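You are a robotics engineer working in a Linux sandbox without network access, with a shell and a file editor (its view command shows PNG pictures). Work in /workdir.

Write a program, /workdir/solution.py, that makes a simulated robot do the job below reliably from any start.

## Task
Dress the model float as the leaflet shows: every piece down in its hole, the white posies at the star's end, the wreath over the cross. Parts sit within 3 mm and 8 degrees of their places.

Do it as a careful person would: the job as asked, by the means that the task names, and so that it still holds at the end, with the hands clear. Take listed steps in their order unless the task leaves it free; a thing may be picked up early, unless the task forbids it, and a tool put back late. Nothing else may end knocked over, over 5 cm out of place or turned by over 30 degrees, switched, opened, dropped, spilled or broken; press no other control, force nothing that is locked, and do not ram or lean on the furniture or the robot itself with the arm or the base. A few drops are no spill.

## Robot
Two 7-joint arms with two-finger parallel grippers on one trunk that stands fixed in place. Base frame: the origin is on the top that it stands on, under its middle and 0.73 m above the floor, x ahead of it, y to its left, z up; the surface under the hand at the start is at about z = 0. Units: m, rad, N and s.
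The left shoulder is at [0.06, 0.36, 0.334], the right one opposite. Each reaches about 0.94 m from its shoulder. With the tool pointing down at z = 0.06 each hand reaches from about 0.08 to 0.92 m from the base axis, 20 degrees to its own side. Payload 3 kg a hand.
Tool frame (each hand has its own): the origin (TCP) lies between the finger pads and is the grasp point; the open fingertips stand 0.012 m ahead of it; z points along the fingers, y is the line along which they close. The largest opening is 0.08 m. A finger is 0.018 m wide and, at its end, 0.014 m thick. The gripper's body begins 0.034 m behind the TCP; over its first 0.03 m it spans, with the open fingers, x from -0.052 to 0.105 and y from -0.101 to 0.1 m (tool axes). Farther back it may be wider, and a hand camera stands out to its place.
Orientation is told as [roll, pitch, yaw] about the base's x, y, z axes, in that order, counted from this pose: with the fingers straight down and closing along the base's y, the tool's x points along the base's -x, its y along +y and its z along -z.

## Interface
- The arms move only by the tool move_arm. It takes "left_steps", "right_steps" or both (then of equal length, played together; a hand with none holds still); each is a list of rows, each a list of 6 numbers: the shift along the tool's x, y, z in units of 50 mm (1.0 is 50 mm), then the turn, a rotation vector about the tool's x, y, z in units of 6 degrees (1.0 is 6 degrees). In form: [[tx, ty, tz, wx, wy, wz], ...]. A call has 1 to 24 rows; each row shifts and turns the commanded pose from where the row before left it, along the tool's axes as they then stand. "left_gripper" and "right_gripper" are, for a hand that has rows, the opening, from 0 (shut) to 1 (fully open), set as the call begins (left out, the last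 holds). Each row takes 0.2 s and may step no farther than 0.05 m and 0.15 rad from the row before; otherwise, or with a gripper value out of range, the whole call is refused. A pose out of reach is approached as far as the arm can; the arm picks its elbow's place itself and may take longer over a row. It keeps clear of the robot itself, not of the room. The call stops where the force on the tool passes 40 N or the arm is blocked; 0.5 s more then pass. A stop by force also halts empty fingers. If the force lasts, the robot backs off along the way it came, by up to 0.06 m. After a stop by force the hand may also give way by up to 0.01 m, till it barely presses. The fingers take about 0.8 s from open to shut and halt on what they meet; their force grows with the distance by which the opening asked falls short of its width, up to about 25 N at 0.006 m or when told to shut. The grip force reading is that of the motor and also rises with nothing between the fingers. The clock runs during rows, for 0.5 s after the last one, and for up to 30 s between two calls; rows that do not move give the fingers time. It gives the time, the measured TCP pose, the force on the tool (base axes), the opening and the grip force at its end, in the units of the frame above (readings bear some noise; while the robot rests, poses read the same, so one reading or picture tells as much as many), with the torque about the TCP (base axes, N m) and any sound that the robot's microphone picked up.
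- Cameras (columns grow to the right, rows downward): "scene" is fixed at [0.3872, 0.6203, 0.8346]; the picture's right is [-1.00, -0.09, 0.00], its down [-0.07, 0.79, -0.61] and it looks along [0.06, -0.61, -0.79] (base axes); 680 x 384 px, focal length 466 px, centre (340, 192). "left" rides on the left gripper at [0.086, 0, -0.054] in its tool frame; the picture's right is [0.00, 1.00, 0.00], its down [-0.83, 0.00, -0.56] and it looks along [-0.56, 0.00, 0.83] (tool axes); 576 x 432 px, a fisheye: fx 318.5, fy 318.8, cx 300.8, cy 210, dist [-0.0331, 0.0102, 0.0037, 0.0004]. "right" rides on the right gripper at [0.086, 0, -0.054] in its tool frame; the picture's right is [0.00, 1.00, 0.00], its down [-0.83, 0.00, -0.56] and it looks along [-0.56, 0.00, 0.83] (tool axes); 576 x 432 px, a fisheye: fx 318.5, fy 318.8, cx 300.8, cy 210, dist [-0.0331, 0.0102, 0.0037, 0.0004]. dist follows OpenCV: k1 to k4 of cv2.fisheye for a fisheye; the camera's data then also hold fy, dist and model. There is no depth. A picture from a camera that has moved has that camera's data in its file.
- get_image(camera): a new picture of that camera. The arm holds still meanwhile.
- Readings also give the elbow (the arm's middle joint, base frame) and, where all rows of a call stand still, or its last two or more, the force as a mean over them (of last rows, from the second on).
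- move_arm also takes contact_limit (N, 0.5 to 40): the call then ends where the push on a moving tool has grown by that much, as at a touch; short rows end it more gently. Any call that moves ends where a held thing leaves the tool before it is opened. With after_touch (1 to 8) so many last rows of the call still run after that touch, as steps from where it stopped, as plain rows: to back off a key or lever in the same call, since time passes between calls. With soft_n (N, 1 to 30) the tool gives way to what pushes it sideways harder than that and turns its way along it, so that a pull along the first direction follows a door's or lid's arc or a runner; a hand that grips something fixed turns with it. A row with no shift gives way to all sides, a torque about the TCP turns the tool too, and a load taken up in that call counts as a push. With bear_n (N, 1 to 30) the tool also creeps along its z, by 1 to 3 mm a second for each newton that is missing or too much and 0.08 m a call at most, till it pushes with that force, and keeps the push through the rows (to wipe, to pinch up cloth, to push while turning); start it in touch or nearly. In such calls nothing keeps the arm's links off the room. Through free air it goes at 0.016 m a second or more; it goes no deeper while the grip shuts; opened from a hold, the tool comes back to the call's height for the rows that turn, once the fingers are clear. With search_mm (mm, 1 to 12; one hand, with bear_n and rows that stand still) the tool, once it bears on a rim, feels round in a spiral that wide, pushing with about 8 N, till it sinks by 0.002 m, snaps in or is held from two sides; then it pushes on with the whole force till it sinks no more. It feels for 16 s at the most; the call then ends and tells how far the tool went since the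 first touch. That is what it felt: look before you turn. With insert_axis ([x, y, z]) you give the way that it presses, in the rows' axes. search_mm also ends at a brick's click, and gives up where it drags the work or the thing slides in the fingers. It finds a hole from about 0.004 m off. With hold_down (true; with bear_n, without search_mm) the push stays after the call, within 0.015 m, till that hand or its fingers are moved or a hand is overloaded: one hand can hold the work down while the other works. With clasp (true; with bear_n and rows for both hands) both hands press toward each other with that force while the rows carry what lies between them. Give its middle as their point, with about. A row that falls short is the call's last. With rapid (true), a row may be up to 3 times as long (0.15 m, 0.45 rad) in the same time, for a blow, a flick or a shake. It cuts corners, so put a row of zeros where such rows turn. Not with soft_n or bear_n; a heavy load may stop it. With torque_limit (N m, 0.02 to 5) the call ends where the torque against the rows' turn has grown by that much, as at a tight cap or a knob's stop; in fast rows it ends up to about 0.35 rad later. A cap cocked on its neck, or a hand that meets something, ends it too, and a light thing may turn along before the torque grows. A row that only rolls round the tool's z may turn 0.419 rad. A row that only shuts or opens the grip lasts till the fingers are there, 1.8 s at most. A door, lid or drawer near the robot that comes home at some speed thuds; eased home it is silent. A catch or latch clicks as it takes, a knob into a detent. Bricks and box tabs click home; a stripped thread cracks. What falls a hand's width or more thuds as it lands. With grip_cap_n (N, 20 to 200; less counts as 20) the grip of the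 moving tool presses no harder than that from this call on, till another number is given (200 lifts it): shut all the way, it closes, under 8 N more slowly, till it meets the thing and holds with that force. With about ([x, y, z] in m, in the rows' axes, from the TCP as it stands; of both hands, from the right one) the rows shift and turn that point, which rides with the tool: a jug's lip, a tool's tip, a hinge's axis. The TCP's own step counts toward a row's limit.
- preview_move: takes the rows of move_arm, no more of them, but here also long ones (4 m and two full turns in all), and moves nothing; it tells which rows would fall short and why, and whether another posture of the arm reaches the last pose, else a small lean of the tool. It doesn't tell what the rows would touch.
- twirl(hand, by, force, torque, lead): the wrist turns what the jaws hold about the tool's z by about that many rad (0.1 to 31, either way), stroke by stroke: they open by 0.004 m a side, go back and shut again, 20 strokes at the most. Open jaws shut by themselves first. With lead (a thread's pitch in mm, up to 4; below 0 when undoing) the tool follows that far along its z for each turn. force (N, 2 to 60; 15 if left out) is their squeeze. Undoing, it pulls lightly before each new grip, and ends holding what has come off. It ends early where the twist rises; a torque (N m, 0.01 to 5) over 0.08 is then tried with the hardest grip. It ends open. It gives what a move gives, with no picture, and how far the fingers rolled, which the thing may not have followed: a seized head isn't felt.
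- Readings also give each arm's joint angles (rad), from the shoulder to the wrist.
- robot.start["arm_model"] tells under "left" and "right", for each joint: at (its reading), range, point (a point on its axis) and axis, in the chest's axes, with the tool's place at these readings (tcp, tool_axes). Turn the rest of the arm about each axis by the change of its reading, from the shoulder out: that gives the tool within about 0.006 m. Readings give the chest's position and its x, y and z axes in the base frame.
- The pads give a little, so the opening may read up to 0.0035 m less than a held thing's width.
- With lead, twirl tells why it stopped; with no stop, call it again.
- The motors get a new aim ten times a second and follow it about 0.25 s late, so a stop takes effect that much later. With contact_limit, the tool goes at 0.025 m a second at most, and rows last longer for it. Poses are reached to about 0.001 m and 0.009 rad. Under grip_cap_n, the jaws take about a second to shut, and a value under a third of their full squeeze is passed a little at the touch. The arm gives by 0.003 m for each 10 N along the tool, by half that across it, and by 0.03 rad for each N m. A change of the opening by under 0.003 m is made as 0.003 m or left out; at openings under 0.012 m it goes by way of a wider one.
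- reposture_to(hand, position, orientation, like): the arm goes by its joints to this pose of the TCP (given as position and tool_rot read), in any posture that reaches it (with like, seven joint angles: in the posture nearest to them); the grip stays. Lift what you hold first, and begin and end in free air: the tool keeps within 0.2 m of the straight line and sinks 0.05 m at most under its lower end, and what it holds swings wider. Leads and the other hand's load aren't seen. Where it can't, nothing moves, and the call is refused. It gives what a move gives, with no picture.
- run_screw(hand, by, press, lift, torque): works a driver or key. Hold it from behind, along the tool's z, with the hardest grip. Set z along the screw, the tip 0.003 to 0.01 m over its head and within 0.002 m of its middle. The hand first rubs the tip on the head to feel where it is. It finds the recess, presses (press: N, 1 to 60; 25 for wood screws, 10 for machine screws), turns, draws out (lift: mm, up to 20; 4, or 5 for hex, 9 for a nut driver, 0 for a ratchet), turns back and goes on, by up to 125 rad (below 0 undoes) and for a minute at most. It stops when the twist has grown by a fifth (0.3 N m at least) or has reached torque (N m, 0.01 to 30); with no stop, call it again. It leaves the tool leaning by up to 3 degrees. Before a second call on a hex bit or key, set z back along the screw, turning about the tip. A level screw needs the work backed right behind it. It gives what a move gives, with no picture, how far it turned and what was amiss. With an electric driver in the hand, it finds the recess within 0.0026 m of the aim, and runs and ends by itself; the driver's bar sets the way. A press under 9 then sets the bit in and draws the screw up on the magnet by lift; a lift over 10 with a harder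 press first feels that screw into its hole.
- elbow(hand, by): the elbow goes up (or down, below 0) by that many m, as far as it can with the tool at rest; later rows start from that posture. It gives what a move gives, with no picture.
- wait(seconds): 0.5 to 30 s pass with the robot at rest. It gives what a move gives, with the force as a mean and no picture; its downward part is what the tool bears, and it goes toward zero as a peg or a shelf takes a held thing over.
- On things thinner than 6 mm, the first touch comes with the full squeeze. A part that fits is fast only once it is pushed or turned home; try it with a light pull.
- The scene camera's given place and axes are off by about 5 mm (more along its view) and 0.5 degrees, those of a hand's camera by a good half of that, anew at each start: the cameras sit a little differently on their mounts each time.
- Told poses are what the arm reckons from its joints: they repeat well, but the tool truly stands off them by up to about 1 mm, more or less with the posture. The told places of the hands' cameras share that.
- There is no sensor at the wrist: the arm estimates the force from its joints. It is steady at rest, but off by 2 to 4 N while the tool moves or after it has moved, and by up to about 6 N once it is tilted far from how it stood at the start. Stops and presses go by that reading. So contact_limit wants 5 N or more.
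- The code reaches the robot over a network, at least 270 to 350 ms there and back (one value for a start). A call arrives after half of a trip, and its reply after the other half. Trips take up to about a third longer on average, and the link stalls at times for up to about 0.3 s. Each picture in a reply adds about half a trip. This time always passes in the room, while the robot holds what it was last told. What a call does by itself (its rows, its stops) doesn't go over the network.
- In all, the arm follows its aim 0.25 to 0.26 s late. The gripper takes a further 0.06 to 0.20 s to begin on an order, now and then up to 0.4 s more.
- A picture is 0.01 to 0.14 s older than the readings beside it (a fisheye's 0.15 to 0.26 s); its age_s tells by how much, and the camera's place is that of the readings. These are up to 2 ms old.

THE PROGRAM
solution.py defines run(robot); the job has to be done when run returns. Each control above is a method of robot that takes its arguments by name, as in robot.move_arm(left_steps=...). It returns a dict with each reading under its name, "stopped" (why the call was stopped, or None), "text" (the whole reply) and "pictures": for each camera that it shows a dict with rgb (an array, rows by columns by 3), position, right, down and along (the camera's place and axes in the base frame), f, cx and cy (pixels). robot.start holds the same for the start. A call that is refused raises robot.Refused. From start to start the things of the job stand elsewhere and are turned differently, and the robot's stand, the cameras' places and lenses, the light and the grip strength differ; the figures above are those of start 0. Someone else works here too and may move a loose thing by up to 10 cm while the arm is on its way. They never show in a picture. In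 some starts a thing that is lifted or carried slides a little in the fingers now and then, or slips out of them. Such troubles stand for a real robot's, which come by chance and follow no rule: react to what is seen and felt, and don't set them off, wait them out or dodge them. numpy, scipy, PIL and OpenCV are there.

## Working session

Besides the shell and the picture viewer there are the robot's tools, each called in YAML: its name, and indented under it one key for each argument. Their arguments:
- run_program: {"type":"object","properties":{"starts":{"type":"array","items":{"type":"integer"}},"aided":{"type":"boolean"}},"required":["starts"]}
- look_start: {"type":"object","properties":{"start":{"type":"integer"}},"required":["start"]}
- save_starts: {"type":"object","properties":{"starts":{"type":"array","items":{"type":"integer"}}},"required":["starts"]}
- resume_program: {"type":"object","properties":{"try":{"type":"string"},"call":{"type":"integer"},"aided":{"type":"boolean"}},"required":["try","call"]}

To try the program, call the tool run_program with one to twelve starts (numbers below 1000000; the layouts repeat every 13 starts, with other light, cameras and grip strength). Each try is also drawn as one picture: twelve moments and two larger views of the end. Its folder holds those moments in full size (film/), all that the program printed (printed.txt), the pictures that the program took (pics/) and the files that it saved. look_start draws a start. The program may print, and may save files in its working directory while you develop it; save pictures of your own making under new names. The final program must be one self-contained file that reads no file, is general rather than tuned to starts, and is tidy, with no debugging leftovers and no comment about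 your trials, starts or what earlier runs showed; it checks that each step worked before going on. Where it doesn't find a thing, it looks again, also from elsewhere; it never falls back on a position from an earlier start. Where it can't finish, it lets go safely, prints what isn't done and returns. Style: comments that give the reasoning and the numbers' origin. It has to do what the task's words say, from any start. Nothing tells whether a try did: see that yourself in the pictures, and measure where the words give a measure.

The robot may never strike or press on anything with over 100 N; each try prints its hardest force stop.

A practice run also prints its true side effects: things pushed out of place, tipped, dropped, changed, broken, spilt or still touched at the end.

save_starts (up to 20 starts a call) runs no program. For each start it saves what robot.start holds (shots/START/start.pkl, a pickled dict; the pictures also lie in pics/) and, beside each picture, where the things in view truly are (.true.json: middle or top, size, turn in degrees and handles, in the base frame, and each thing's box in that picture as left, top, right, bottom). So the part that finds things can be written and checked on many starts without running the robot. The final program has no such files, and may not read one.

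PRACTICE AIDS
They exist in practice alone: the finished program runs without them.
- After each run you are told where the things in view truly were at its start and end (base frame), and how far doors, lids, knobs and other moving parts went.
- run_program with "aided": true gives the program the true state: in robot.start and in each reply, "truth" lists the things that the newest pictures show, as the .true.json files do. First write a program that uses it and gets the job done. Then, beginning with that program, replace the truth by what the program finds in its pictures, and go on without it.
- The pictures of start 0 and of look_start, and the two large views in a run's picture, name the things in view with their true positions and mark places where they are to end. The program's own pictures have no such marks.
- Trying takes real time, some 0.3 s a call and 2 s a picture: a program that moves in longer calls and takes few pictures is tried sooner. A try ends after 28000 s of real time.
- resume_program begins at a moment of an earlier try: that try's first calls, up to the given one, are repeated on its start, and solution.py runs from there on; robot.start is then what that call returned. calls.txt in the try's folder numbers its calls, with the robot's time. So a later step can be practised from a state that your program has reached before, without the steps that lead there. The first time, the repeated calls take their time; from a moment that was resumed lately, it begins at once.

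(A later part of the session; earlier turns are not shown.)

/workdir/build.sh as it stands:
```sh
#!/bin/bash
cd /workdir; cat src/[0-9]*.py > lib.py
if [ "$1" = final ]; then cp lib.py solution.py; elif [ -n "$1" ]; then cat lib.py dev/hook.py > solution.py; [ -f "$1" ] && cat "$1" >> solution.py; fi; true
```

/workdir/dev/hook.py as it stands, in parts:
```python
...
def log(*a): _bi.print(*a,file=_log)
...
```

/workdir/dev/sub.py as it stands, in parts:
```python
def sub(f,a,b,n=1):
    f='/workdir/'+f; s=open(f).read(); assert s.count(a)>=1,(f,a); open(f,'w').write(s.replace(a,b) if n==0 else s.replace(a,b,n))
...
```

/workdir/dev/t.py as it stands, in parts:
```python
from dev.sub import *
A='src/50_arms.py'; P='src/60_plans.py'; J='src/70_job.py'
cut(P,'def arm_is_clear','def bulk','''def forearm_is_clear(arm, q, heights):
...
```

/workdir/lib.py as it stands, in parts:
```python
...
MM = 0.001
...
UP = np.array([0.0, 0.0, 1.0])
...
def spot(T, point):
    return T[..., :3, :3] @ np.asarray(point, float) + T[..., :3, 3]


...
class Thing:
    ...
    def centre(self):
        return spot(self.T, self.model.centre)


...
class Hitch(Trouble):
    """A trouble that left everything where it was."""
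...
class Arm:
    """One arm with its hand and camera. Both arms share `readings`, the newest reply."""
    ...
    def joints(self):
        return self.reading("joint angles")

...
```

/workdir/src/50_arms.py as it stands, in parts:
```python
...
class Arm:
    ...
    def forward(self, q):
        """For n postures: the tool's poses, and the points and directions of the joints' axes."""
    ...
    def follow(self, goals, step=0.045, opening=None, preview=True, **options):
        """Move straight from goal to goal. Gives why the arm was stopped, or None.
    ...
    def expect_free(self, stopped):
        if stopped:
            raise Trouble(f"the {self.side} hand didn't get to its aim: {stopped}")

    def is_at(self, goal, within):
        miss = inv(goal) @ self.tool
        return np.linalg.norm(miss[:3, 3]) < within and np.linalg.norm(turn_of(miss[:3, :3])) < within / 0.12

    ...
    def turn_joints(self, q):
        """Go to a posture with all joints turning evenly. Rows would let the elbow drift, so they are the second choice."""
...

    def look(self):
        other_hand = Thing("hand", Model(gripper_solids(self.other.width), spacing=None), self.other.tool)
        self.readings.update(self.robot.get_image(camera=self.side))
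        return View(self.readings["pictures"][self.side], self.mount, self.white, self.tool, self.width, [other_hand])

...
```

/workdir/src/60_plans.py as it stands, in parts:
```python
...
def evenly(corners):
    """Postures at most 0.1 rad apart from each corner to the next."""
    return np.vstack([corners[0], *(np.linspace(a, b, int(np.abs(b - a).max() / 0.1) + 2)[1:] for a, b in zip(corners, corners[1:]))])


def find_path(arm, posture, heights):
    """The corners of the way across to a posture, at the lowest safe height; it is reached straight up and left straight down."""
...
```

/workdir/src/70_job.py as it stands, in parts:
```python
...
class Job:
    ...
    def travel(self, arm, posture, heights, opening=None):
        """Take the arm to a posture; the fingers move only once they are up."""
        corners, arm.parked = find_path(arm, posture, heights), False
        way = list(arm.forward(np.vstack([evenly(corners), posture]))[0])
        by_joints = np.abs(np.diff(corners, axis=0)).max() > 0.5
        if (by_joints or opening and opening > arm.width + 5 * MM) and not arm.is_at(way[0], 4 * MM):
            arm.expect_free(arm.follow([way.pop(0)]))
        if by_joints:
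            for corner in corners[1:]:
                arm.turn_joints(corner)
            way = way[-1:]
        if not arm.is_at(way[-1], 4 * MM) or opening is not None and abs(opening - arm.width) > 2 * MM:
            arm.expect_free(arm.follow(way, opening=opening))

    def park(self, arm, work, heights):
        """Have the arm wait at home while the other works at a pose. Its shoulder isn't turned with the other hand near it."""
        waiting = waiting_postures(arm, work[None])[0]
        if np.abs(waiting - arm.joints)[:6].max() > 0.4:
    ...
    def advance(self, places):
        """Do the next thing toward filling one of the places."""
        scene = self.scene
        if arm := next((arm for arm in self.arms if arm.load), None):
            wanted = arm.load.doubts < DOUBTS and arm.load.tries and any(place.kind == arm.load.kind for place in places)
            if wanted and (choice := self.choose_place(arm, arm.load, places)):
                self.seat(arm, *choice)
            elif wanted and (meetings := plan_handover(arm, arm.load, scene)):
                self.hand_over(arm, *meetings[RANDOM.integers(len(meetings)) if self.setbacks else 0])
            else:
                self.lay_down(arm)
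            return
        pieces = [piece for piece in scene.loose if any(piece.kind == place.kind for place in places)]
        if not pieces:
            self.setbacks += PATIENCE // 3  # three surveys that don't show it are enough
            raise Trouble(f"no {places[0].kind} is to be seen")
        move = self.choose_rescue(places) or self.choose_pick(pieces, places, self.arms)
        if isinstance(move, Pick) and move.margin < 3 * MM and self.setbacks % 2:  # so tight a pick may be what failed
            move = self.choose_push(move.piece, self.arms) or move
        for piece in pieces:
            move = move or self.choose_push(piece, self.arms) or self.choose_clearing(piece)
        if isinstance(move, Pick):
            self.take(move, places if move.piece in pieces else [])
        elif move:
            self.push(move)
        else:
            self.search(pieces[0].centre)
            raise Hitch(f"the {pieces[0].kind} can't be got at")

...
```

```bash
cd /workdir; cat src/60_plans.py
```

```text
# ---------------------------------------------------------------- paths

def forearm_is_clear(arm, q, heights, margin=0.01):
    """For n postures: whether the forearm keeps off the things on the table."""
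    return heights.room(arm.balls(q)[:, :7], LINK + margin).min(1) > LINK + margin - 0.01


def keeps_off_stand(arm, q):
    hand = carry(arm.forward(q)[0], ROUGH_HAND[ROUGH_HAND[:, 2] < -0.1])
    return (KEEP_OUT_MAP.room(arm.balls(q)[:, :7], LINK - 0.015).min(1) > 0.04) & (KEEP_OUT_MAP.room(hand, 0).min(1) > 0)


def arm_is_clear(arm, q, heights):
    return forearm_is_clear(arm, q, heights) & keeps_off_stand(arm, q)


def bulk(load):
    """Points on the hand and on what it holds, in the tool frame."""
    return ROUGH_HAND if load is None else np.vstack([ROUGH_HAND, carry(load.T, load.model.cloud[::5])])


def gap_between(arm, q, other_q):
    """For n postures of both arms: the least distance between them and what they hold, roughly."""
    tools, others = arm.forward(q)[0], arm.other.forward(other_q)[0]
    mine, theirs = arm.balls(q), arm.other.balls(other_q)
    gaps = [np.linalg.norm(mine[:, :, None] - theirs[:, None], axis=-1).min((1, 2)) - 2 * LINK]
    for own, balls, hand, load in ((tools, mine, others, arm.load), (others, theirs, tools, arm.other.load)):
        gaps.append(OPEN_HAND.distance(carry(inv(hand), balls)).min(1) - LINK)
        if np.linalg.norm((own - hand)[:, :3, 3], axis=1).min() < 0.4:
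            gaps.append(OPEN_HAND.distance(carry(inv(hand) @ own, bulk(load)[::2])).min(1))
    return np.min(gaps, axis=0)


def evenly(corners):
    """Postures at most 0.1 rad apart from each corner to the next."""
    return np.vstack([corners[0], *(np.linspace(a, b, int(np.abs(b - a).max() / 0.1) + 2)[1:] for a, b in zip(corners, corners[1:]))])


def find_path(arm, posture, heights):
    """The corners of the way across to a posture, at the lowest safe height; it is reached straight up and left straight down."""
    ends, points, other = np.array([arm.joints, posture]), bulk(arm.load), arm.other.joints[None]
    tools = np.array([arm.tool, arm.forward(ends)[0][1]])
    levels = tools[:, 2, 3].min() + np.array([0, 0.03, 0.06, 0.1, 0.14, 0.18, 0.23, 0.28, 0.34, 0.42])

    def lifted(T, q):
        return arm.solve(shifted(T, np.outer(np.maximum(levels - T[..., 2, 3], 0), UP)), q)

    (ups, spare_up), (downs, spare_down) = lifted(tools[0], ends[0]), lifted(tools[1], ends[1])
    middles, spare_middle = lifted(arm.forward((ups + downs) / 2)[0], (ups + downs) / 2)
    fair = np.flatnonzero((spare_up > 0) & (spare_down > 0))
    # If the even way is barred, one that swings out through the arm's home may be free, or one whose sag is lifted.
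    ways = [[ups[k], downs[k]] for k in fair]
    ways += [[ups[k], np.r_[home(arm)[:6], (ups[k, 6] + downs[k, 6]) / 2], downs[k]] for k in fair]
    ways += [[ups[k], middles[k], downs[k]] for k in fair if spare_middle[k] > 0]
    best, best_gap = None, -np.inf
    for corners in ways:
        q = evenly(corners)
        swept = carry(arm.forward(q)[0], points)
        # The arm lags by a quarter second, which cuts 2 cm off the corners.
        if heights.room(swept, 0.025).min() > 0.015 and forearm_is_clear(arm, evenly([*corners, posture]), heights).all():
            # The robot guards against meeting itself, but may then refuse; so of the ways, the one with most room is taken.
            gap = gap_between(arm, evenly([ends[0], *corners, posture]), other).min()
            gap -= 0.1 * (KEEP_OUT_MAP.room(swept, 0).min() < 0 or not keeps_off_stand(arm, q).all())
            gap -= 0.05 * (not forearm_is_clear(arm, q, heights, 0.035).all())  # the elbow may drift by that much
            if gap > best_gap + 0.005:
                best, best_gap = corners, gap
            # A load isn't taken on a long, high way round for the sake of the last centimetres.
            if gap > min(0.027 if arm.load else 0.05, gap_between(arm, ends, other).min() - 0.005):
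                break
    if best is None:
        raise Hitch(f"the {arm.side} arm has no free way")
    return best


def home(arm):
    """The posture in which an arm waits: drawn in, high on its own side and out of the other's way."""
    return np.array([arm.turn_toward(arm.points[0] + (0.9, 0.42 * arm.sign, 0)), -0.6, 0, 2.5, 0, 1.25, arm.REST[6]])


def near_foot(arm, tools):
    return np.linalg.norm(tools[..., :2, 3] - arm.points[0, :2], axis=-1) < 0.3


def waiting_postures(arm, tools):
    """The postures at home while the other hand is at these poses.

    Near this arm's foot, its wide shoulder is turned out of the way, and the third joint undoes the first one's
    turn. The upper arm keeps some lean: upright, the two joints would line up and the robot couldn't tell them apart.
    """
    turn = np.clip(arm.turn_toward(tools[:, :3, 3]) - home(arm)[0], -2.6, 2.6)
    tucked = np.outer(turn, (1, 0, -1, 0, 0, 0, 0)) + np.outer(np.cos(turn), (0, 0, 0, 0.3, 0, 0, 0)) + (0, 0.3, 0, -0.6, 0, 0, 0)
    return home(arm) + tucked * near_foot(arm, tools)[:, None]


def reachable(arm, tools, heights):
    """How far the joints stay from their ends, at the poses and 8 cm above them (below 0: the arm can't be there), and the postures."""
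    spares, postures = np.full(len(tools), -np.inf), np.zeros((len(tools), 7))
    waiting, open_ = waiting_postures(arm.other, tools), np.arange(len(tools))
    for swivel in (0, -0.7, 0.7, 2.2):
        q, spare = arm.solve(tools[open_], q if swivel > 1 else None, swivel)
        above, spare_above = arm.solve(raised(tools[open_], 0.08), q)
        spare = np.where(np.abs(q[:, 2]) < 1.3, np.minimum(spare, spare_above), -1)  # beyond, the shoulder has flipped over
        # The robot's guard wants a few centimetres round the other arm and the trunk's post: 6 cm counts as 0.4 rad, which is plenty.
        post = np.linalg.norm(arm.balls(q)[..., :2], axis=2).min(1) - LINK + 0.015
        room = 0.04 + 6 * np.minimum(gap_between(arm, q, waiting[open_]), post)
        room = np.where(forearm_is_clear(arm, q, heights, 0.035), room, np.minimum(room, 0.18))
        room = np.where(arm_is_clear(arm, q, heights) & forearm_is_clear(arm, above, heights), room, -1)
        room[(tools[open_, 0, 3] < -0.02) & (tools[open_, 1, 3] * arm.sign < 0)] = -1  # wound round the post, it couldn't get back
        worth = np.minimum(spare, room) - 0.035 * min(abs(swivel), 1.5)
        better = worth > spares[open_]
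        spares[open_[better]], postures[open_[better]] = worth[better], q[better]
        # Laying the elbow over may win room; far over it is laid only to take the forearm past the post.
        cramped = (spare > 0) & (room < np.minimum(spare, 0.3)) & ((swivel != 0.7) | (post < 0.045))
        open_, q = open_[cramped], q[cramped]
        if not len(open_):
            break
    return spares, postures


def heading_of(tool):
    """The way that the hand's camera faces."""
    return np.arctan2(-tool[0, 1], tool[1, 1])


def viewpoint(arm, target, heading, lean, distance, heights, scenery=None):
    """A tool pose from which the camera looks at the target, as near to the wish as the arm and the things allow."""
    turn, tilt = np.mgrid[-np.pi:np.pi:24j, -0.6:0.6:5j].reshape(2, -1)
    turn -= turn[np.abs(turn).argmin()]
    looking_down = np.array([[0, 1, 0], [1, 0, 0], [0, 0, -1]])
    axes = rot(np.outer(heading + turn, UP)) @ rot(np.outer(lean + tilt, (0, -1, 0))) @ looking_down
    reach = np.full(len(turn), float(distance))
    for _ in range(4):
        tools = pose(target - axes[:, :, 2] * reach[:, None], axes) @ inv(CAMERA)
        short = 0.017 - heights.room(carry(tools, bulk(arm.load)), 0.025).min(1)
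        reach += np.clip(short + MM, 0, 0.2) / -axes[:, 2, 2]
    spare, q = reachable(arm, tools, heights)
    merit = -np.abs(turn) - 5 * tilt ** 2 - 8 * reach + 2 * np.minimum(spare, 0.4)
    if scenery:
        sight = target - axes[:, None, :, 2] * np.arange(0.05, 0.25, 0.01)[:, None]
        merit -= 3 * (np.minimum(scenery.room(sight, 0), KEEP_OUT_MAP.room(sight, 0)).min(1) < 0)
    good = (spare > 0.12) & (short < 0) & (KEEP_OUT_MAP.room(carry(tools, bulk(arm.load)), 0.02).min(1) > 0)
    if not good.any():
        raise Hitch(f"the {arm.side} camera can't be brought over that spot")
    return tools[np.argmax(np.where(good, merit, -np.inf))]


def clear_above(tool, load, heights, least):
    """The pose raised by so much at least, and till the hand and its load are over all that is near."""
    return raised(tool, max(least, 0.017 - heights.room(carry(tool, bulk(load)), 0.025).min()))


# ---------------------------------------------------------------- grips

FINGER_GAP = 3.5 * MM  # on each side of a piece; its place is known to a millimetre or so


class Site:
    """A place for the pads: the TCP's height on the piece's axis, the width there, and the way the fingers close.

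    `across` is "x" or "y" of the piece, "round" for any way round the axis, or "z" for end to end.
    The mound has 16 "facets"; held by the ridges between them, it would roll in the pads.
    """

    def __init__(self, role, height, width, across):
        self.role, self.height, self.width, self.across = role, height * MM, width * MM, across
        self.opening = min(self.width + 2 * FINGER_GAP, OPEN)


# A piece can be pushed home by its "head". From its "foot" the other hand can take its head.
# Held by any other site, it can at least be laid down where there is more room.
SITES = {
    "mound": [Site("head", 14, 54, "facets"), Site("head", 21.5, 53, "facets"), Site("foot", -14, 17.6, "x"), Site("foot", -14, 17.6, "y")],
    "knocker": [Site("head", 23, 12, "y"), Site("foot", -2, 42, "x"), Site("other", 8.5, 41, "z")],
    "candlestick": [Site("head", 31, 18, "round"), Site("foot", 1.5, 23.5, "round"), Site("foot", -4, 23.5, "round"),
                    Site("other", 14, 52, "z")],
    "white posy": [Site("head", 45, 29, "round"), Site("foot", 17, 22.5, "round"), Site("other", 24, 72, "z")],
    "lantern": [Site("head", 50, 28, "round"), Site("foot", 23, 24, "round"), Site("foot", 1.5, 23.5, "round")],
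    "taper": [Site("head", 34, 12, "round"), Site("foot", 0, 12, "round")],
    # The lip of the cross's finial, at 111 mm, must lie on the pads' faces: on their edge it hooks.
    "cross": [Site("head", 109.5, 13, "x"), Site("head", 100, 12, "y"), Site("foot", 15, 12, "x")],
    "wreath": [Site("head", 14, 40, "round")],
}
SITES["pink posy"] = SITES["white posy"]
PITCHES = {"head": [0] + [s * p for p in range(10, 51, 10) for s in (-1, 1)],
           "foot": [s * p for p in range(60, 181, 15) for s in (-1, 1)], "other": [0]}
RUN_IN = 0.025  # the last stretch to a piece goes along the fingers
SHALLOWEST = 9 * MM  # the fingertips have to pass a round piece's axis by 3 mm, or they squeeze it out


def grips_at(kind, site, turn_step, pitches):
    """Tool poses in the piece's frame. At pitch 0 the fingers point along the axis, from the head to the pin."""
    if site.across == "z":
        frames = [rot(UP * a) @ rot((s * np.pi / 2, 0, 0)) for a in np.arange(0, 360, turn_step) * DEG for s in (-1, 1)]
        pitches = [0]
    else:
        turns = {"round": np.arange(0, 360, turn_step), "facets": np.arange(11.25, 360, 22.5), "y": (0, 180), "x": (90, 270)}[site.across]
        frames = [rot(UP * a * DEG) @ FINGERS_DOWN for a in turns]
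    pitched = pose((0, 0, site.height), np.array(frames)[None] @ rot(np.outer(pitches, (0, DEG, 0)))[:, None])
    # The piece must not touch the palm, nor the fingers while they stand open.
    hand = Model(gripper_solids(site.opening), spacing=None)
    fits = hand.distance(carry(inv(pitched[:, 0]), MODELS[kind].cloud)).min(1) > 1.5 * MM
    return pitched[fits].reshape(-1, 4, 4)


def ahead(T, by):
    """The pose moved along the fingers."""
    return T @ pose(np.multiply.outer(by, UP))


def plan_handover(giver, load, scene):
    """Poses for both hands at which the other one can take the load by its head."""
    taker, heights = giver.other, scene.safe_heights()
    site = SITES[load.kind][0]
    grips = load.T @ grips_at(load.kind, site, 15, [0, -12, 12])
    hand = Model(gripper_solids(load.opening), spacing=None)
    points = np.vstack([fingers(site.opening, 4), BODY[::4]])
    gaps = np.min([hand.distance(carry(ahead(grips, -back), points)).min(1) for back in (0, 0.03, 0.06)], axis=0)
    grips = grips[gaps >= min(gaps.max(), 6 * MM) - 0.1 * MM]
    if gaps.max() < 3 * MM:
        return []
    # Draw places between the arms, with the piece's head leaning to the taker.
    n = 1200
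    lean = rot(UP * (taker.sign * np.pi / 2 + RANDOM.uniform(-1.6, 1.6, (n, 1)))) @ rot(np.outer(RANDOM.uniform(0, 1.7, n), (0, 1, 0)))
    pieces = pose(RANDOM.uniform((0.34, -0.16, 0.15), (0.6, 0.16, 0.36), (n, 3)), lean @ rot(UP * RANDOM.uniform(-np.pi, np.pi, (n, 1))))
    gives = pieces @ inv(load.T)
    gives = gives[(gives[:, 2, 2] < 0.1) & (gives[:, 1, 2] * taker.sign > 0.2)]
    gives = np.repeat(gives, 4, axis=0)
    takes = gives @ grips[RANDOM.integers(len(grips), size=len(gives))]
    low = np.minimum(heights.room(carry(gives, bulk(load)), 0.025).min(1), heights.room(carry(takes, ROUGH_HAND), 0.025).min(1))
    gives, takes = gives[low > 0.03], takes[low > 0.03]
    if not len(gives):
        return []
    (q_give, spare_give), (q_take, spare_take) = giver.solve(gives), taker.solve(takes)
    spare = np.min([spare_give, spare_take, giver.solve(ahead(gives, -0.08), q_give)[1],
                    taker.solve(ahead(takes, -0.1), q_take)[1]], axis=0)
    links = np.linalg.norm(giver.balls(q_give)[:, :, None] - taker.balls(q_take)[:, None], axis=-1).min((1, 2))
    good = (spare > 0.15) & (links > 2 * LINK + 0.05) & arm_is_clear(giver, q_give, heights) & arm_is_clear(taker, q_take, heights)
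    strain = ((q_give - giver.REST) ** 2 + (q_take - taker.REST) ** 2) @ (giver.PULL + 0.03)
    # Should it drop, a piece may bounce and roll about as far as it fell: so it should be low, and that far from the table's edge.
    fall, to_edge = takes[:, 2, 3], scene.table.inside_by(takes[:, :3, 3])
    merit = np.minimum(spare, 0.5) - 0.2 * strain - 2 * fall - 4 * np.maximum(fall - to_edge, 0)
    return [(gives[k], takes[k]) for k in np.argsort(-merit) if good[k]][:6]


def plan_place(arm, load, goal, near, wide):
    """The best tool pose that puts the load at the goal or turned alike, or None. `near` is a fine map of that spot.

    A piece drops its last millimetres by itself if the fingertips touch down first. One that is
    already in the fingers gets more leeway, lest a millimetre of error undo the plan it was taken by.
    """
    count, taken = TURNS[load.kind] or 36, load is arm.load
    tools = goal @ pose((0, 0, 0), rot(np.outer(np.arange(count) * 2 * np.pi / count, UP))) @ inv(load.T)
    if tools[0, 2, 2] > -np.cos((62 if taken else 56) * DEG):
        return None
    margin = clearance(near, raised(tools, (4.5 if taken else 2) * MM), load.opening)
    spare, q = reachable(arm, tools, wide)
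    merit = 200 * np.minimum(margin, 6 * MM) + 2 * np.minimum(spare, 0.5) - 0.2 * np.abs(q[:, 6] - arm.joints[6])
    good = (margin >= (1 if taken else 2) * MM) & (spare > (0.08 if taken else 0.14))
    return tools[np.argmax(np.where(good, merit, -np.inf))] if good.any() else None


def squareness(site, piece_axes, tool_axes):
    """The direction in the piece that the fingers should close along, of those that the site allows the nearest."""
    closing = tool_axes[..., :, 1]
    axis = piece_axes[:, "xyz".find(site.across)]  # "round" and "facets" give the last, z
    along = (closing @ axis)[..., None]
    return unit(along * axis if site.across in "xyz" else closing - along * axis)


def askew_grips(piece, site, heights):
    """Tool poses and openings that fit into corners where the hand can't line up with the piece.

    The fingers close up to 42 degrees off square, and the piece turns square as they shut. Each row of
    numbers is the hand's lean and heading, the grip's shift along the piece, and how much less deep it is.
    """
    cloud = carry(piece.T, piece.model.cloud)

    def grips(rows):
        tools = ahead(pose(carry(piece.T, np.outer(site.height + rows[:, 3], UP)), leaning(rows)), -rows[:, 4])
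        x, y, z = np.abs(carry(inv(tools), cloud) + (0, 0, 0.1)).T
        passed = (x < 11.5 * MM) & (z < 0.114)
        openings = 2 * ((y * passed).max(0) + FINGER_GAP)
        skew = angle(squareness(site, piece.T[:3, :3], tools[:, :3, :3]), tools[:, :3, 1])
        return tools, openings, skew, (skew < 42 * DEG) & (openings < OPEN) & ~((z < 0.068) & (x < 56 * MM)).any(0)

    def merit_of(rows):
        tools, openings, skew, fits = grips(rows)
        merit = -3 * skew - np.hypot(rows[:, 0], rows[:, 1]) - 60 * np.abs(rows[:, 3]) - 80 * rows[:, 4]
        body, tips = carry(tools[fits], BODY[::3]), carry(tools[fits], fingers(openings[fits], 4))
        body = np.concatenate([body, body[:, ::2] - RUN_IN * tools[fits, None, :3, 2]], 1)
        for margin, weight in ((3 * MM, 3), (4.5 * MM, 1)):
            short = np.hstack([margin + MM - heights.room(body, margin), 1.8 * MM - heights.room(tips, margin)])
            merit[fits] -= weight * np.sqrt(np.clip(short / (5 * MM), 0, 1).sum(1))
        return np.where(fits, merit, -np.inf)

    slide, shallow = 0 if site.across == "z" else 5 * MM, 12 * MM if site.across in "xy" else SHALLOWEST
    tools, openings, _, fits = grips(best_of(merit_of, (-0.8, -0.8, -4, -slide, 0), (0.8, 0.8, 4, slide, shallow))[0])
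    return tools[fits], openings[fits]


def square_grips(piece, site, heights):
    """Tool poses and openings for all the grips that line up with the piece."""
    roll = 0 if TURNS[piece.kind] else np.arctan2(piece.T[2, 1], piece.T[2, 0])  # so that one of them closes level
    tools = piece.T @ flat_pose(0, 0, 0, roll) @ grips_at(piece.kind, site, 7.5, PITCHES[site.role])
    tools = tools[tools[:, 2, 2] < -0.5]
    # A low piece is taken a little above its axis, so that the fingertips stay off what it lies on.
    short = 1.6 * MM - heights.room(carry(tools, fingers(site.opening, 3)), 0).min(1, initial=1)
    tools = ahead(tools, np.maximum(short, 0) / tools[:, 2, 2])[short < SHALLOWEST]
    return tools, np.full(len(tools), site.opening)


class Load(Thing):
    """A piece in the fingers, posed in the tool frame: as it was gripped, and as it was last seen."""

    def __init__(self, piece, tool, site, opening):
        super().__init__(piece.kind, piece.model, inv(tool) @ piece.T)
        # The pads turn it square and centre it.
        self.untouched, middle = self.T, spot(self.T, UP * site.height)
        square = swing(squareness(site, self.T[:3, :3], np.eye(3)), np.eye(3)[1])
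        self.T = self.gripped = pose(middle * (1, 0, 1), square) @ shifted(self.T, -middle)
        self.opening, self.doubts = opening, 0  # the latter counts the pictures in a row that didn't show it well
        # The turns (degrees) at which it is yet to be tried in its hole. The mound's peg is hidden, and goes in within 4 degrees.
        self.tries = [0, 5, -5, 11, -11, 22, -22] if site.across == "facets" else [0, 0, 0]


class Pick:
    """A way to take a piece: with which arm, at which site, tool pose and opening, and how good a way it is."""

    def __init__(self, piece, arm, site, tool, opening, margin, merit):
        self.piece, self.arm, self.site, self.tool = piece, arm, site, tool
        self.opening, self.margin, self.merit = opening, margin, merit

    @property
    def start(self):
        return ahead(self.tool, -RUN_IN)

    @property
    def load(self):
        return Load(self.piece, self.tool, self.site, self.opening)


def list_picks(piece, others, arms, grips=square_grips):
    """All ways to take the piece that keep clear of the others."""
    without, within = spot_map(others, piece.centre), Heights([piece], piece.centre, 0.1, MM)
    wide, picks = table_map(others), []
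    for rank, site in enumerate(SITES[piece.kind]):
        tools, openings = grips(piece, site, without)
        before = ahead(tools, -RUN_IN)
        margin = np.minimum(clearance(without, tools, openings), clearance(without, before, openings))
        good = (margin >= 2 * MM) & (tools[:, 2, 2] < -np.cos(51 * DEG))
        good &= within.room(carry(before, fingers(openings, 3)), MM).min(1, initial=1) > 0
        # An upright hand is the easiest to place with, and its camera should look down rather than along.
        skew = angle(squareness(site, piece.T[:3, :3], tools[:, :3, :3]), tools[:, :3, 1])
        shallow = np.maximum(spot(inv(tools) @ piece.T, UP * site.height)[:, 2] - 3 * MM, 0)
        merit = (300 * np.minimum(margin, 4.5 * MM) + 50 * margin - 2.5 * angle(tools[:, :3, 2], -UP) + 0.5 * tools[:, 2, 0]
                 - 6 * skew - 150 * shallow - 0.3 * rank - {"head": 0, "foot": 2, "other": 4}[site.role])
        best = np.argsort(np.where(good, -merit, np.inf))[:min(good.sum(), 200)]
        for arm in arms if len(best) else []:
            spare, q = reachable(arm, tools[best], wide)
            ease = 2 * np.minimum(spare, 0.4) - 0.1 * np.abs(q[:, 6] - arm.joints[6]) + arm.sign * piece.centre[1]
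            picks += [Pick(piece, arm, site, tools[k], openings[k], margin[k], merit[k] + ease[i])
                      for i, k in enumerate(best) if spare[i] > 0.12]
    return picks


# ---------------------------------------------------------------- making room

def in_the_way(pick, pieces):
    """Those of the pieces that the hand would meet."""
    tools = np.array([pick.tool, pick.start])
    hand = carry(tools, np.vstack([BODY, fingers(pick.opening)])).reshape(-1, 3)
    return [piece for piece in pieces if np.linalg.norm((piece.centre - pick.piece.centre)[:2]) < 0.2
            and Heights([piece], piece.centre, 0.09, 2 * MM).room(hand, 4 * MM).min() < MM]


def roominess(heights, table, points, level):
    """How much space these places leave for the fingers (6 cm is enough), the palm (13 cm), the forearm at the post (19 cm), and to the table's edge."""
    heights = heights.at_least(KEEP_OUT_MAP.map)
    return (2 * np.minimum(heights.apart(points, level + 0.008), 0.06) + np.minimum(heights.apart(points, level + 0.045), 0.13)
            + np.minimum(np.linalg.norm(points[..., :2], axis=-1), 0.19)
            + 3 * np.minimum(table.inside_by(points), 0.07) + 0.3 * np.minimum(table.inside_by(points), 0.2))


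def plan_rest(arm, load, things, table):
    """A tool pose that lays the load on an open part of the table, as flat as the hand can lean for."""
    rows = RANDOM.uniform((-0.8, -0.8, -np.pi), (0.8, 0.8, np.pi), (3000, 3))
    tools, lean = pose((0, 0, 0), leaning(rows)), np.hypot(rows[:, 0], rows[:, 1])
    lowest = np.minimum(carry(tools @ load.T, load.model.corners)[..., 2].min(1) - 0.5 * MM,
                        carry(tools, np.vstack([fingers(load.opening, 9), BODY[::9]]))[..., 2].min(1) - 3 * MM)
    centres = spot(tools @ load.T, load.model.centre)
    tools = shifted(tools, -np.c_[centres[:, :2], lowest])
    tools = tools[np.argsort(centres[:, 2] - lowest + 0.004 * lean + (lean > 50 * DEG))[:100]]
    wide, spots = table_map(things), np.mgrid[0.05:0.9:0.02, -0.7:0.7:0.02, 0:1].reshape(3, -1).T
    merit = (roominess(wide, table, spots, 0) - 0.05 * np.linalg.norm(spots - arm.tool[:3, 3], axis=1)
             - 0.5 * np.maximum(np.abs(np.linalg.norm((spots - arm.points[0])[:, :2], axis=1) - 0.5) - 0.17, 0))
    for _ in range(8):
        place = spots[merit.argmax()]
        there = shifted(tools, place)
        near = spot_map(things, place)
        spare = reachable(arm, there, wide)[0] * (near.room(carry(there @ load.T, load.model.cloud), 0.01).min(1) > 0)
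        good = np.flatnonzero((spare > 0.2) & (clearance(near, there, load.opening) >= 2 * MM))
        if len(good):
            return there[good[0]]
        merit[np.linalg.norm(spots - place, axis=1) < 0.06] = -np.inf
    raise Hitch(f"there is no room to lay the {load.kind} down")


class Push:
    """A way to shove a piece with a fingertip: the hand comes down at the tool pose and moves by the stroke."""

    def __init__(self, piece, arm, tool, opening, stroke, merit):
        self.piece, self.arm, self.tool, self.opening, self.stroke, self.merit = piece, arm, tool, opening, stroke, merit

    @property
    def start(self):
        return self.tool


def list_strokes(piece, others, near, table):
    """Level shifts that are open to the piece, each with the room that it wins; the best first."""
    axis, cloud = piece.T[:3, 2], carry(piece.T, piece.model.cloud)
    turns = np.arange(48) * 7.5 * DEG + np.arctan2(axis[1], axis[0])
    strokes = np.stack([np.cos(turns), np.sin(turns), 0 * turns], 1)[:, None] * np.arange(1, 10)[:, None] * 0.01
    # Shrunk by 3 mm, a wall doesn't bar the way of a piece that slides along it.
    sunk = min(near.room(cloud, -3 * MM).min(), 0) - 3 * MM
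    free = np.cumprod(near.room(cloud + strokes[:, :, None], -3 * MM).min(2) > sunk, axis=1) > 0
    points = carry(piece.T, np.outer([site.height for site in SITES[piece.kind][:2]], UP))
    wide, level = table_map(others), cloud[:, 2].min()
    won = (roominess(wide, table, points + strokes[:, :, None], level) - roominess(wide, table, points, level)).mean(2)
    if not TURNS[piece.kind] and abs(axis[2]) < 0.5:  # pushed from the side, a round piece rolls on and on
        won *= np.where(np.abs(np.sin(turns - turns[0])) < 0.3, 1, 0.3)[:, None]
    won = np.where(free, won - 0.1 * np.linalg.norm(strokes, axis=2), 0)
    return [(strokes[k, won[k].argmax()], won[k].max()) for k in np.argsort(-won.max(1)) if won[k].max() > 0.025]


def list_pushes(piece, others, arms, table):
    """Ways to shove the piece to where there is more room.

    The hand comes down as far as it can. Each row of numbers is its lean and heading, its
    opening, and where one fingertip stands: along the stroke and across it, from the piece's middle.
    """
    without, within = spot_map(others, piece.centre), Heights([piece], piece.centre, 0.24, MM)
    wide, pushes = table_map(others), []
    for stroke, won in list_strokes(piece, others, without, table)[:10]:
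        for share in (1, 0.75, 0.5):  # it should end where the piece can be taken
            moved = Thing(piece.kind, piece.model, shifted(piece.T, share * stroke))
            if any(pick.margin >= 3 * MM for pick in list_picks(moved, others, [arms[0], arms[0].other])):
                stroke, won = share * stroke, won + 0.05
                break
        way, side = unit(stroke), np.cross(UP, unit(stroke))
        passed, soon = without.along(stroke).at_least(within.map), within.along(way * 9 * MM)

        def hands(rows, every):
            openings = np.where(rows[:, 3] > 0.012, rows[:, 3], 0)
            tools = pose(piece.centre + rows[:, 4:] @ [way, side], leaning(rows))
            tools = shifted(tools, -tools[:, :3, 1] * (openings[:, None] / 2 + 7 * MM) - tools[:, :3, 2] * 12 * MM)
            tips = carry(tools, fingers(openings, every))
            lift = np.outer(-np.minimum(passed.room(carry(tools, BODY[::every]), 3 * MM).min(1) - 3 * MM,
                                        passed.room(tips, 3 * MM).min(1) - 1.5 * MM), UP)
            tips += lift[:, None]
            bite = -soon.room(tips, 0)
            touch = bite > 0
            off_line = np.abs((((tips - piece.centre) @ side) * touch).sum(1)) / np.maximum(touch.sum(1), 1)
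            merit = np.minimum(bite.max(1), 10 * MM) - 0.5 * off_line - 0.003 * np.hypot(rows[:, 0], rows[:, 1])
            return shifted(tools, lift), openings, merit - 0.2 * np.maximum(np.abs(rows[:, 5]) - 0.01, 0)

        rows = best_of(lambda rows: hands(rows, 3)[2], (-0.7, -0.7, -4, -0.02, -piece.model.radius - 0.02, -0.02),
                       (0.7, 0.7, 4, 0.06, piece.model.radius, 0.02))[0]
        tools, openings, merit = hands(rows, 1)
        good = np.flatnonzero(merit > 2 * MM)
        for arm in arms if len(good) else []:
            spare = np.minimum(reachable(arm, tools[good], wide)[0], reachable(arm, shifted(tools[good], stroke), wide)[0])
            pushes += [Push(piece, arm, tools[k], openings[k], stroke, 300 * merit[k] + 20 * won) for k in good[spare > 0.12]]
        if len(pushes) > 40:
            break
    return pushes
```

```bash
cd /workdir; export OMP_NUM_THREADS=1 OPENBLAS_NUM_THREADS=1; cp -r src bak/src_pre_ctx15; cat dev/sub.py; python - <<'EOF'
from dev.sub import *
sub('src/70_job.py', '''        """Take the arm to a posture; the fingers move only once they are up."""
        corners, arm.parked = find_path(arm, posture, heights), False
        way = list(arm.forward(np.vstack([evenly(corners), posture]))[0])
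        by_joints = np.abs(np.diff(corners, axis=0)).max() > 0.5
        if (by_joints or opening and opening > arm.width + 5 * MM) and not arm.is_at(way[0], 4 * MM):
            arm.expect_free(arm.follow([way.pop(0)]))
        if by_joints:
            for corner in corners[1:]:
                arm.turn_joints(corner)
            way = way[-1:]
        if not arm.is_at''', '''        """Take the arm to a posture; the fingers move only once they are up.

        The robot picks its elbow's place itself. Where that isn't the planned one, the rest of the way is planned anew.
        """
        for _ in range(4):
            corners, arm.parked = find_path(arm, posture, heights), False
            way = list(arm.forward(np.vstack([evenly(corners), posture]))[0])
            by_joints = np.abs(np.diff(corners, axis=0)).max() > 0.5
            if (by_joints or opening and opening > arm.width + 5 * MM) and not arm.is_at(way[0], 4 * MM):
                arm.expect_free(arm.follow([way.pop(0)]))
            if not by_joints or arm.turn_through(corners):
                break
        else:
            raise Hitch(f"the {arm.side} arm doesn't take the postures of its way")
        way = way[-1:] if by_joints else way
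        if not arm.is_at''')
sub('src/50_arms.py', '''    def look(self):
''', '''    def turn_through(self, corners):
        """Turn the joints from corner to corner. Gives False at one that they miss by so much that the hand's way would differ."""
        for here, there in zip(corners, corners[1:]):
            if np.abs(self.joints - here).max() > 0.3:
                return False
            self.turn_joints(there)
        return True

    def look(self):
''')
sub('src/70_job.py', '''        if isinstance(move, Pick) and move.margin < 3 * MM and self.setbacks % 2:  # so tight a pick may be what failed
''', '''        # A tight pick may be what failed, and any pick once the setbacks go on: so every other time a push comes first.
        if isinstance(move, Pick) and self.setbacks % 2 and (move.margin < 3 * MM or self.setbacks > 4):
''')
sub('src/60_plans.py', '''        good = np.flatnonzero(merit > 2 * MM)
        for arm in arms if len(good) else []:
''', '''        good = np.flatnonzero(merit > 2 * MM)
        merit -= np.maximum(spot(tools, 12 * MM * UP)[:, 2] - piece.centre[2], 0) / 3  # pushed above its middle, a piece rolls
        for arm in arms if len(good) else []:
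''')
EOF
./build.sh; cat dev/sim.py; cat dev/hook.py
```

```text
def sub(f,a,b,n=1):
    f='/workdir/'+f; s=open(f).read(); assert s.count(a)>=1,(f,a); open(f,'w').write(s.replace(a,b) if n==0 else s.replace(a,b,n))
def cut(f,a,b,new=''):
    f='/workdir/'+f; s=open(f).read(); i=s.index(a); j=s.index(b,i) if b else len(s); open(f,'w').write(s[:i]+new+s[j:])
# kinematic fake robot on the saved scenes: python -m dev.sim starts
from dev.f3 import *
import lib
class Fake:
    class Refused(Exception): pass
    def __init__(s,J): s.J=J; s.A={a.side:a for a in J.arms}; s.t=0; s.n=0; s.gap=9; s.next=0; s.room=9; s.rep=0
    def roll(s,k):
        side='left' if 'left_steps' in k else 'right'; a=s.A[side]; T=a.tool; q=a.joints; Q=[]; ok=True
        rows=k[side+'_steps']; assert 1<=len(rows)<=24
        for r in rows:
            r=np.array(r); assert np.linalg.norm(r[:3])<=1.0001 and np.linalg.norm(r[3:])*6*DEG<=.15
            T=T@pose(r[:3]*.05,rot(r[3:]*6*DEG)); q,sp=a.solve(T[None],q); q=q[0]; Q.append(q); ok&=sp[0]>=0
        return a,T,np.array(Q),ok
    def preview_move(s,**k): s.t+=.35; return {'text':'ok' if s.roll(k)[3] else 'short by'}
    def done(s,a,T,Q):
        g=gap_between(a,Q,a.other.joints[None]).min()
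        if not s.handing and g<.01: print('   GAP %.3f'%g,a.side,(T[:3,3]*1e3).round())
        put(a,T,Q[-1]); s.n+=1; return {'stopped':None,'t':s.t}
    handing=False
    def move_arm(s,**k):
        a,T,Q,ok=s.roll(k); s.t+=.85+.2*len(Q)*(2 if 'contact_limit' in k else 1)
        if not ok: print('   SHORT')
        g=k.get(a.side+'_gripper')
        if g is not None: a.readings[a.side+'_width']=g*OPEN if g>0 else s.next
        return s.done(a,T,Q)
    def reposture_to(s,hand,position,like,orientation):
        a=s.A[hand]; T=pose(position,Rotation.from_euler('xyz',orientation).as_matrix()@FINGERS_DOWN); s.t+=1+1.55*np.abs(a.joints-like).max(); s.rep+=1
        return s.done(a,T,np.linspace(a.joints,like,20))
class V:
    def __init__(s): s.robot_parts=[]
class F:
    def __init__(s,model,T,views,slack,frame=None,others=(),spreads=()):
        s.T=T; s.support=s.weakest=.8; s.count=100
        if slack is FIRM: s.T=frame@pose(RANDOM.normal(size=3)*(.7*MM,.4*MM,0))@inv(frame)@T
        elif model.radius<.1 and slack is not SETTLED: s.T=shifted(T,RANDOM.normal(size=3)*(.3*MM,.3*MM,0))
lib.Fit=F
def look(a): a.robot.t+=1.2; return V()
Arm.look=look
def survey(J):
    for arm in J.arms:
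        for x,y,h,l in SWEEP[arm.side]:
            try: J.look_at(arm,(x,y,0),h*DEG,l,.39,UNSEEN)
            except Hitch as e: print('   survey',e)
    for arm in J.arms[::-1]:
        if not arm.calibrated: J.tune(arm,[])
    J.sure=True
Job.survey=survey; lib.calibrate=lambda *a:None; lib.Backdrop=lambda *a:None
def find_pieces(S,b,guesses=()):
    for p in guesses:
        if p.slack is not FREE: S.loose.append(p); continue
        P=p.T; R=min(p.model.rests[1:],key=lambda R:abs(R[2,2]-P[2,2])); R=flat_pose(0,0,0,np.arctan2(P[1,2],P[0,2])-np.arctan2(R[1,2],R[0,2]))@R
        c=p.centre*(1,1,0); S.loose.append(Thing(p.kind,p.model,shifted(R,c+UP*S.level(c)))); print('   MOVED',p.kind,(c*1e3).round(),'tilt %.0f'%(angle(R[:3,2],UP)/DEG))
Scene.find_pieces=find_pieces; Scene.shows=lambda *a:True
_cr=Job.choose_rescue
def cr(J,places):
    m=_cr(J,places)
    if m: print('   RESCUE',type(m).__name__,m.piece.kind,(m.piece.centre*1e3).round(),desc(m) if isinstance(m,Pick) else '','in hole' if J.scene.holder_of(m.piece) else '')
    return m
Job.choose_rescue=cr
_c=Job.close_on
def c(J,arm,piece,site,op,**k): arm.robot.next=site.width; _c(J,arm,piece,site,op,**k); arm.robot.next=0
Job.close_on=c
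_h=Job.hand_over
def h(J,g,*a): g.robot.handing=True; print('   handover',g.load.kind,g.side); _h(J,g,*a); g.robot.handing=False
Job.hand_over=h
_hv=Job.hover
def hv(J,m,ch):
    try: return _hv(J,m,ch)
    except Hitch: print('   hover failed',desc(m) if isinstance(m,Pick) else 'push',(m.piece.centre*1e3).round()); raise
Job.hover=hv
def simulate(s,edit=None):
    J=job_of(s); R=Fake(J); t0=time.process_time()
    if edit: edit(J.scene)
    for k in MODELS:
        if J.scene.missing(k): print(s,'missing',k)
    for a in J.arms: a.robot=R; a.readings.update({k:v for k,v in load(f'shots/{s}/start.pkl').items() if k.startswith(a.side)})
    print('start',s); J.run(); print(s,'robot t %.0f calls %d repostures %d cpu %.0f'%(R.t,R.n,R.rep,time.process_time()-t0),flush=True)
if __name__=='__main__':
    for s in list(map(int,sys.argv[1:])) or STARTS: simulate(s)

# ---- dev hook
import pickle as _pk, time as _tm, sys as _sys, builtins as _bi, functools as _ft
np.set_printoptions(precision=2,suppress=True,linewidth=220)
_log=open('log.txt','w',buffering=1)
def log(*a): _bi.print(*a,file=_log)
def print(*a):
    _bi.print(f'[{_N[0]}]',*[str(x)[:130] for x in a]); log('PRINT',*a); _SB[0]+=str(a[0]).startswith('Setback')
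    if _SB[0]>=CAP[0] and str(a[0]).startswith('Setback'): raise Abort
_order=Arm.order; _look=Arm.look; _N=[0,0]; _J=[None]; _TR=[None]
def _o(self,control,**k):
    if self.readings['t']>CAP[1]: raise Abort
    _N[0]+=1
    try: st=_order(self,control,**k)
    except Hitch as e: log(f'    [{_N[0]}] REFUSED',self.side,control,self.joints.round(1),np.round(k.get('like',0),1),str(e)[-90:]); raise
    r=self.readings
    if 'like' in k and np.abs(self.joints-k['like']).max()>.1: log('    OTHER POSTURE',self.joints.round(2),np.round(k['like'],2))
    if st and self.load and 'left the tool' in st: _N[0]+=1
    rows=k.get(self.side+'_steps',[]); opt={a.replace(self.side+'_','')[:4]:(round(b,2) if isinstance(b,float) else b) for a,b in k.items() if not a.endswith('_steps') and a not in('like','position','orientation','hand','insert_axis')}
    log(f"    [{_N[0]}] t{r['t']:.0f} {self.side[0]} {control[:4]} n{len(rows)}",*[f'{a}={b}' for a,b in opt.items()],(self.tool[:3,3]*1e3).round(1),'q',self.joints.round(1),'F',self.reading('force').round(0),'w%.1f'%(self.width*1e3),(st or '')[:110].replace('the force on the tool changed by as much as was asked','TOUCH').split(';')[0], r['text'][r['text'].find('search'):][:200] if 'search_mm' in k else '', 'SOUND '+str(r.get('sound')) if r.get('sound') else '')
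    return st
def _l(self,*a,**k):
    _N[0]+=1; _N[1]+=1; r=self.robot.get_image
    class P:
        def get_image(s,**kw):
            x=r(**kw); _N[1]>1 or log(list(x),x['stopped']); p=dict(x['pictures'][self.side]); p['reading']={a:b for a,b in {**self.readings,**x}.items() if a not in('pictures','truth','arm_model','text')}; p['truth']=_TR[0]=x.get('truth'); p['mount']=self.mount.copy(); p['white']=self.white.copy(); p['side']=self.side
            p['load']=None if self.load is None else (self.load.kind,self.load.T,self.load.gripped)
            S=_J[0].scene; p['things']=[(t.kind,t.T,t.slack is FLAT) for t in S.things] if S else []
            q=dict(p); q['rgb']=cv2.imencode('.png',np.asarray(p['rgb']))[1]; _pk.dump(q,open('v%03d.pkl'%_N[1],'wb')); return x
    keep=self.robot; self.robot=P()
    try: v=_look(self,*a,**k)
    finally: self.robot=keep
    v.name='v%03d'%_N[1]; log(f'    [{_N[0]}] look',self.side,v.name); return v
_follow=Arm.follow
def _fo(self,goals,*a,**k):
    if k.get('preview',True):
        rb=self.robot
        class P:
            Refused=rb.Refused
            def __getattr__(s,n): return getattr(rb,n)
            def preview_move(s,**kw):
                _N[0]+=1; r=rb.preview_move(**kw)
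                if 'every row is in reach' not in r['text']: log(f'    [{_N[0]}] PREVIEW',r['text'][:330])
                return r
        self.robot=P()
        try: return _follow(self,goals,*a,**k)
        finally: self.robot=rb
    return _follow(self,goals,*a,**k)
Arm.follow=_fo
_fp=find_path
def find_path(arm,q,heights):
    try: return _fp(arm,q,heights)
    except Hitch: log('    NOPATH',arm.side,arm.joints.round(1),q.round(1)); raise
class Abort(BaseException): pass
CAP=[26,4500]; _SB=[0]
Arm.order=_o; Arm.look=_l
_NAME={id(m):k for k,m in [*MODELS.items(),('float',FLOAT),('board',BOARD),('leaflet',LEAFLET)]}
_fit=Fit.__init__
def _f(self,model,T,views,*a,**k):
    _fit(self,model,T,views,*a,**k)
    f=_sys._getframe(1); who=f.f_code.co_name
    if who=='fit': who=f.f_back.f_code.co_name
    if who in('rate','<genexpr>') or self.count==0: return
    c=spot(self.T,model.centre); d=(c-spot(T,model.centre))*1e3; tr=''
    for t in _TR[0] or []:
        if _NAME[id(model)].split()[-1] in t['name'] and np.linalg.norm(c-t['centre'])<.02: tr='true-err %s'%((c-t['centre'])*1e3).round(1)
    log(f'      fit {who} {_NAME[id(model)]} n{self.count} s{self.support:.2f} w{self.weakest:.2f} d{d.round(1)} r{(turn_of(self.T[:3,:3]@T[:3,:3].T)/DEG).round(1)}',tr)
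Fit.__init__=_f
def _d(x):
    if isinstance(x,Pick): return f"<{x.piece.kind} {(x.piece.centre*1e3).round()} {x.arm.side} {x.site.role}{x.site.height*1e3:.0f} m{x.margin*1e3:.1f} tilt{angle(x.tool[:3,2],-UP)/DEG:.0f} op{x.opening*1e3:.0f} sk{angle(squareness(x.site,x.piece.T[:3,:3],x.tool[:3,:3]),x.tool[:3,1])/DEG:.0f} ptilt{angle(x.piece.T[:3,2],UP)/DEG:.0f}>"
    if isinstance(x,Push): return f"<PUSH {x.piece.kind} {(x.piece.centre*1e3).round()} {x.arm.side} by {(x.stroke*1e3).round()} z{x.tool[2,3]*1e3:.0f} op{x.opening*1e3:.0f} merit{x.merit:.1f}>"
    if isinstance(x,Arm): return x.side
    if isinstance(x,Place): return f'{x.kind}@{(x.T[:2,3]*1e3).round()}'
    if isinstance(x,np.ndarray) and x.shape==(3,): return str((x*1e3).round())
    if isinstance(x,Thing): return f'{x.kind}{(x.centre*1e3).round()}'
    return ''
def _wrap(name):
    fn=getattr(Job,name,None)
    if fn is None: return
    def w(self,*a,**k):
        _J[0]=self; t=_tm.process_time()
        if name not in('choose_pick','choose_push','choose_rescue','find_load','run'): log('>',name,*map(_d,a))
        r=fn(self,*a,**k)
        if name=='run': import resource; print('END cpu %.0f rss %d MB t %.0f'%(_tm.process_time(),resource.getrusage(0).ru_maxrss/1024,self.arms[0].readings['t']))
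        if name=='search': S=self.scene; log('  searched: missing',{k:S.missing(k) for k in MODELS if S.missing(k)},[_d(p)+('' if p.slack is FLAT else 'FREE')+' %.2f'%p.support for p in S.loose if np.linalg.norm(p.centre-a[0])<.1])
        if name in('choose_pick','choose_push'): log('  chose',_d(r),'%.1fs'%(_tm.process_time()-t))
        if name=='choose_rescue' and r: log('  RESCUE',_d(r))
        if name=='find_load': L=a[0].load; log('      load',L.kind,(L.T[:3,3]*1e3).round(1),L.T[:3,2].round(3),'doubts',L.doubts)
        if name=='tune': log('  mount',(a[0].mount[:3,3]*1e3).round(1),(turn_of(a[0].mount[:3,:3])/DEG).round(2))
        if name=='survey':
            S=self.scene; log('  scene float',(S.float.T[:2,3]*1e3).round(),round(np.arctan2(S.float.T[1,0],S.float.T[0,0])/DEG,1),'boards',len(S.boards),'seated',len(S.seated),'missing',{k:S.missing(k) for k in MODELS if S.missing(k)},'odd',[_d(p)+('' if p.slack is FLAT else 'FREE') for p in S.loose if p.T[2,2]<.99],'cpu %.0f'%(_tm.process_time()-t))
        return r
    setattr(Job,name,w)
for _n in 'run survey tune choose_pick take hand_over seat find_load lay_down push search choose_push choose_clearing choose_rescue let_go inspect'.split(): _wrap(_n)
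_run=run
def run(robot):
    try: _run(robot)
    except Abort: _bi.print('ABORTED at',_N[0],'t',_J[0].arms[0].readings['t'],'seated',len(_J[0].scene.seated))
```

```bash
cd /workdir; export OMP_NUM_THREADS=1 OPENBLAS_NUM_THREADS=1; python - <<'EOF'
from dev.sub import *
sub('dev/hook.py', '''_fp=find_path
''', '''_tt=Arm.turn_through
def _t(self,corners):
    r=_tt(self,corners)
    if not r: log('    REPLAN',self.side,self.joints.round(2),[c.round(2) for c in corners])
    return r
Arm.turn_through=_t
_fp=find_path
''')
EOF
timeout 560 python -m dev.sim 22 12 11 2 2>&1 | tail -80
```

```text
start 22
   handover candlestick right
   MOVED lantern [ 41. 159.   0.] tilt 88
   handover candlestick right
   handover lantern right
The float is dressed.
22 robot t 1090 calls 384 repostures 112 cpu 136
start 12
   handover knocker right
   handover candlestick right
   MOVED candlestick [ 530. -440.    0.] tilt 94
   MOVED lantern [ 43. 158.   0.] tilt 88
   handover lantern right
The float is dressed.
12 robot t 1135 calls 391 repostures 108 cpu 132
start 11
   handover knocker left
   handover candlestick right
The float is dressed.
11 robot t 994 calls 336 repostures 85 cpu 116
start 2
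   handover knocker right
   handover candlestick right
   handover white posy right
   handover pink posy right
   handover lantern right
The float is dressed.
2 robot t 1097 calls 386 repostures 116 cpu 116
```

```bash
cd /workdir; ./build.sh dev; cp -r src bak/src_run025
```

```text
(no output)
```

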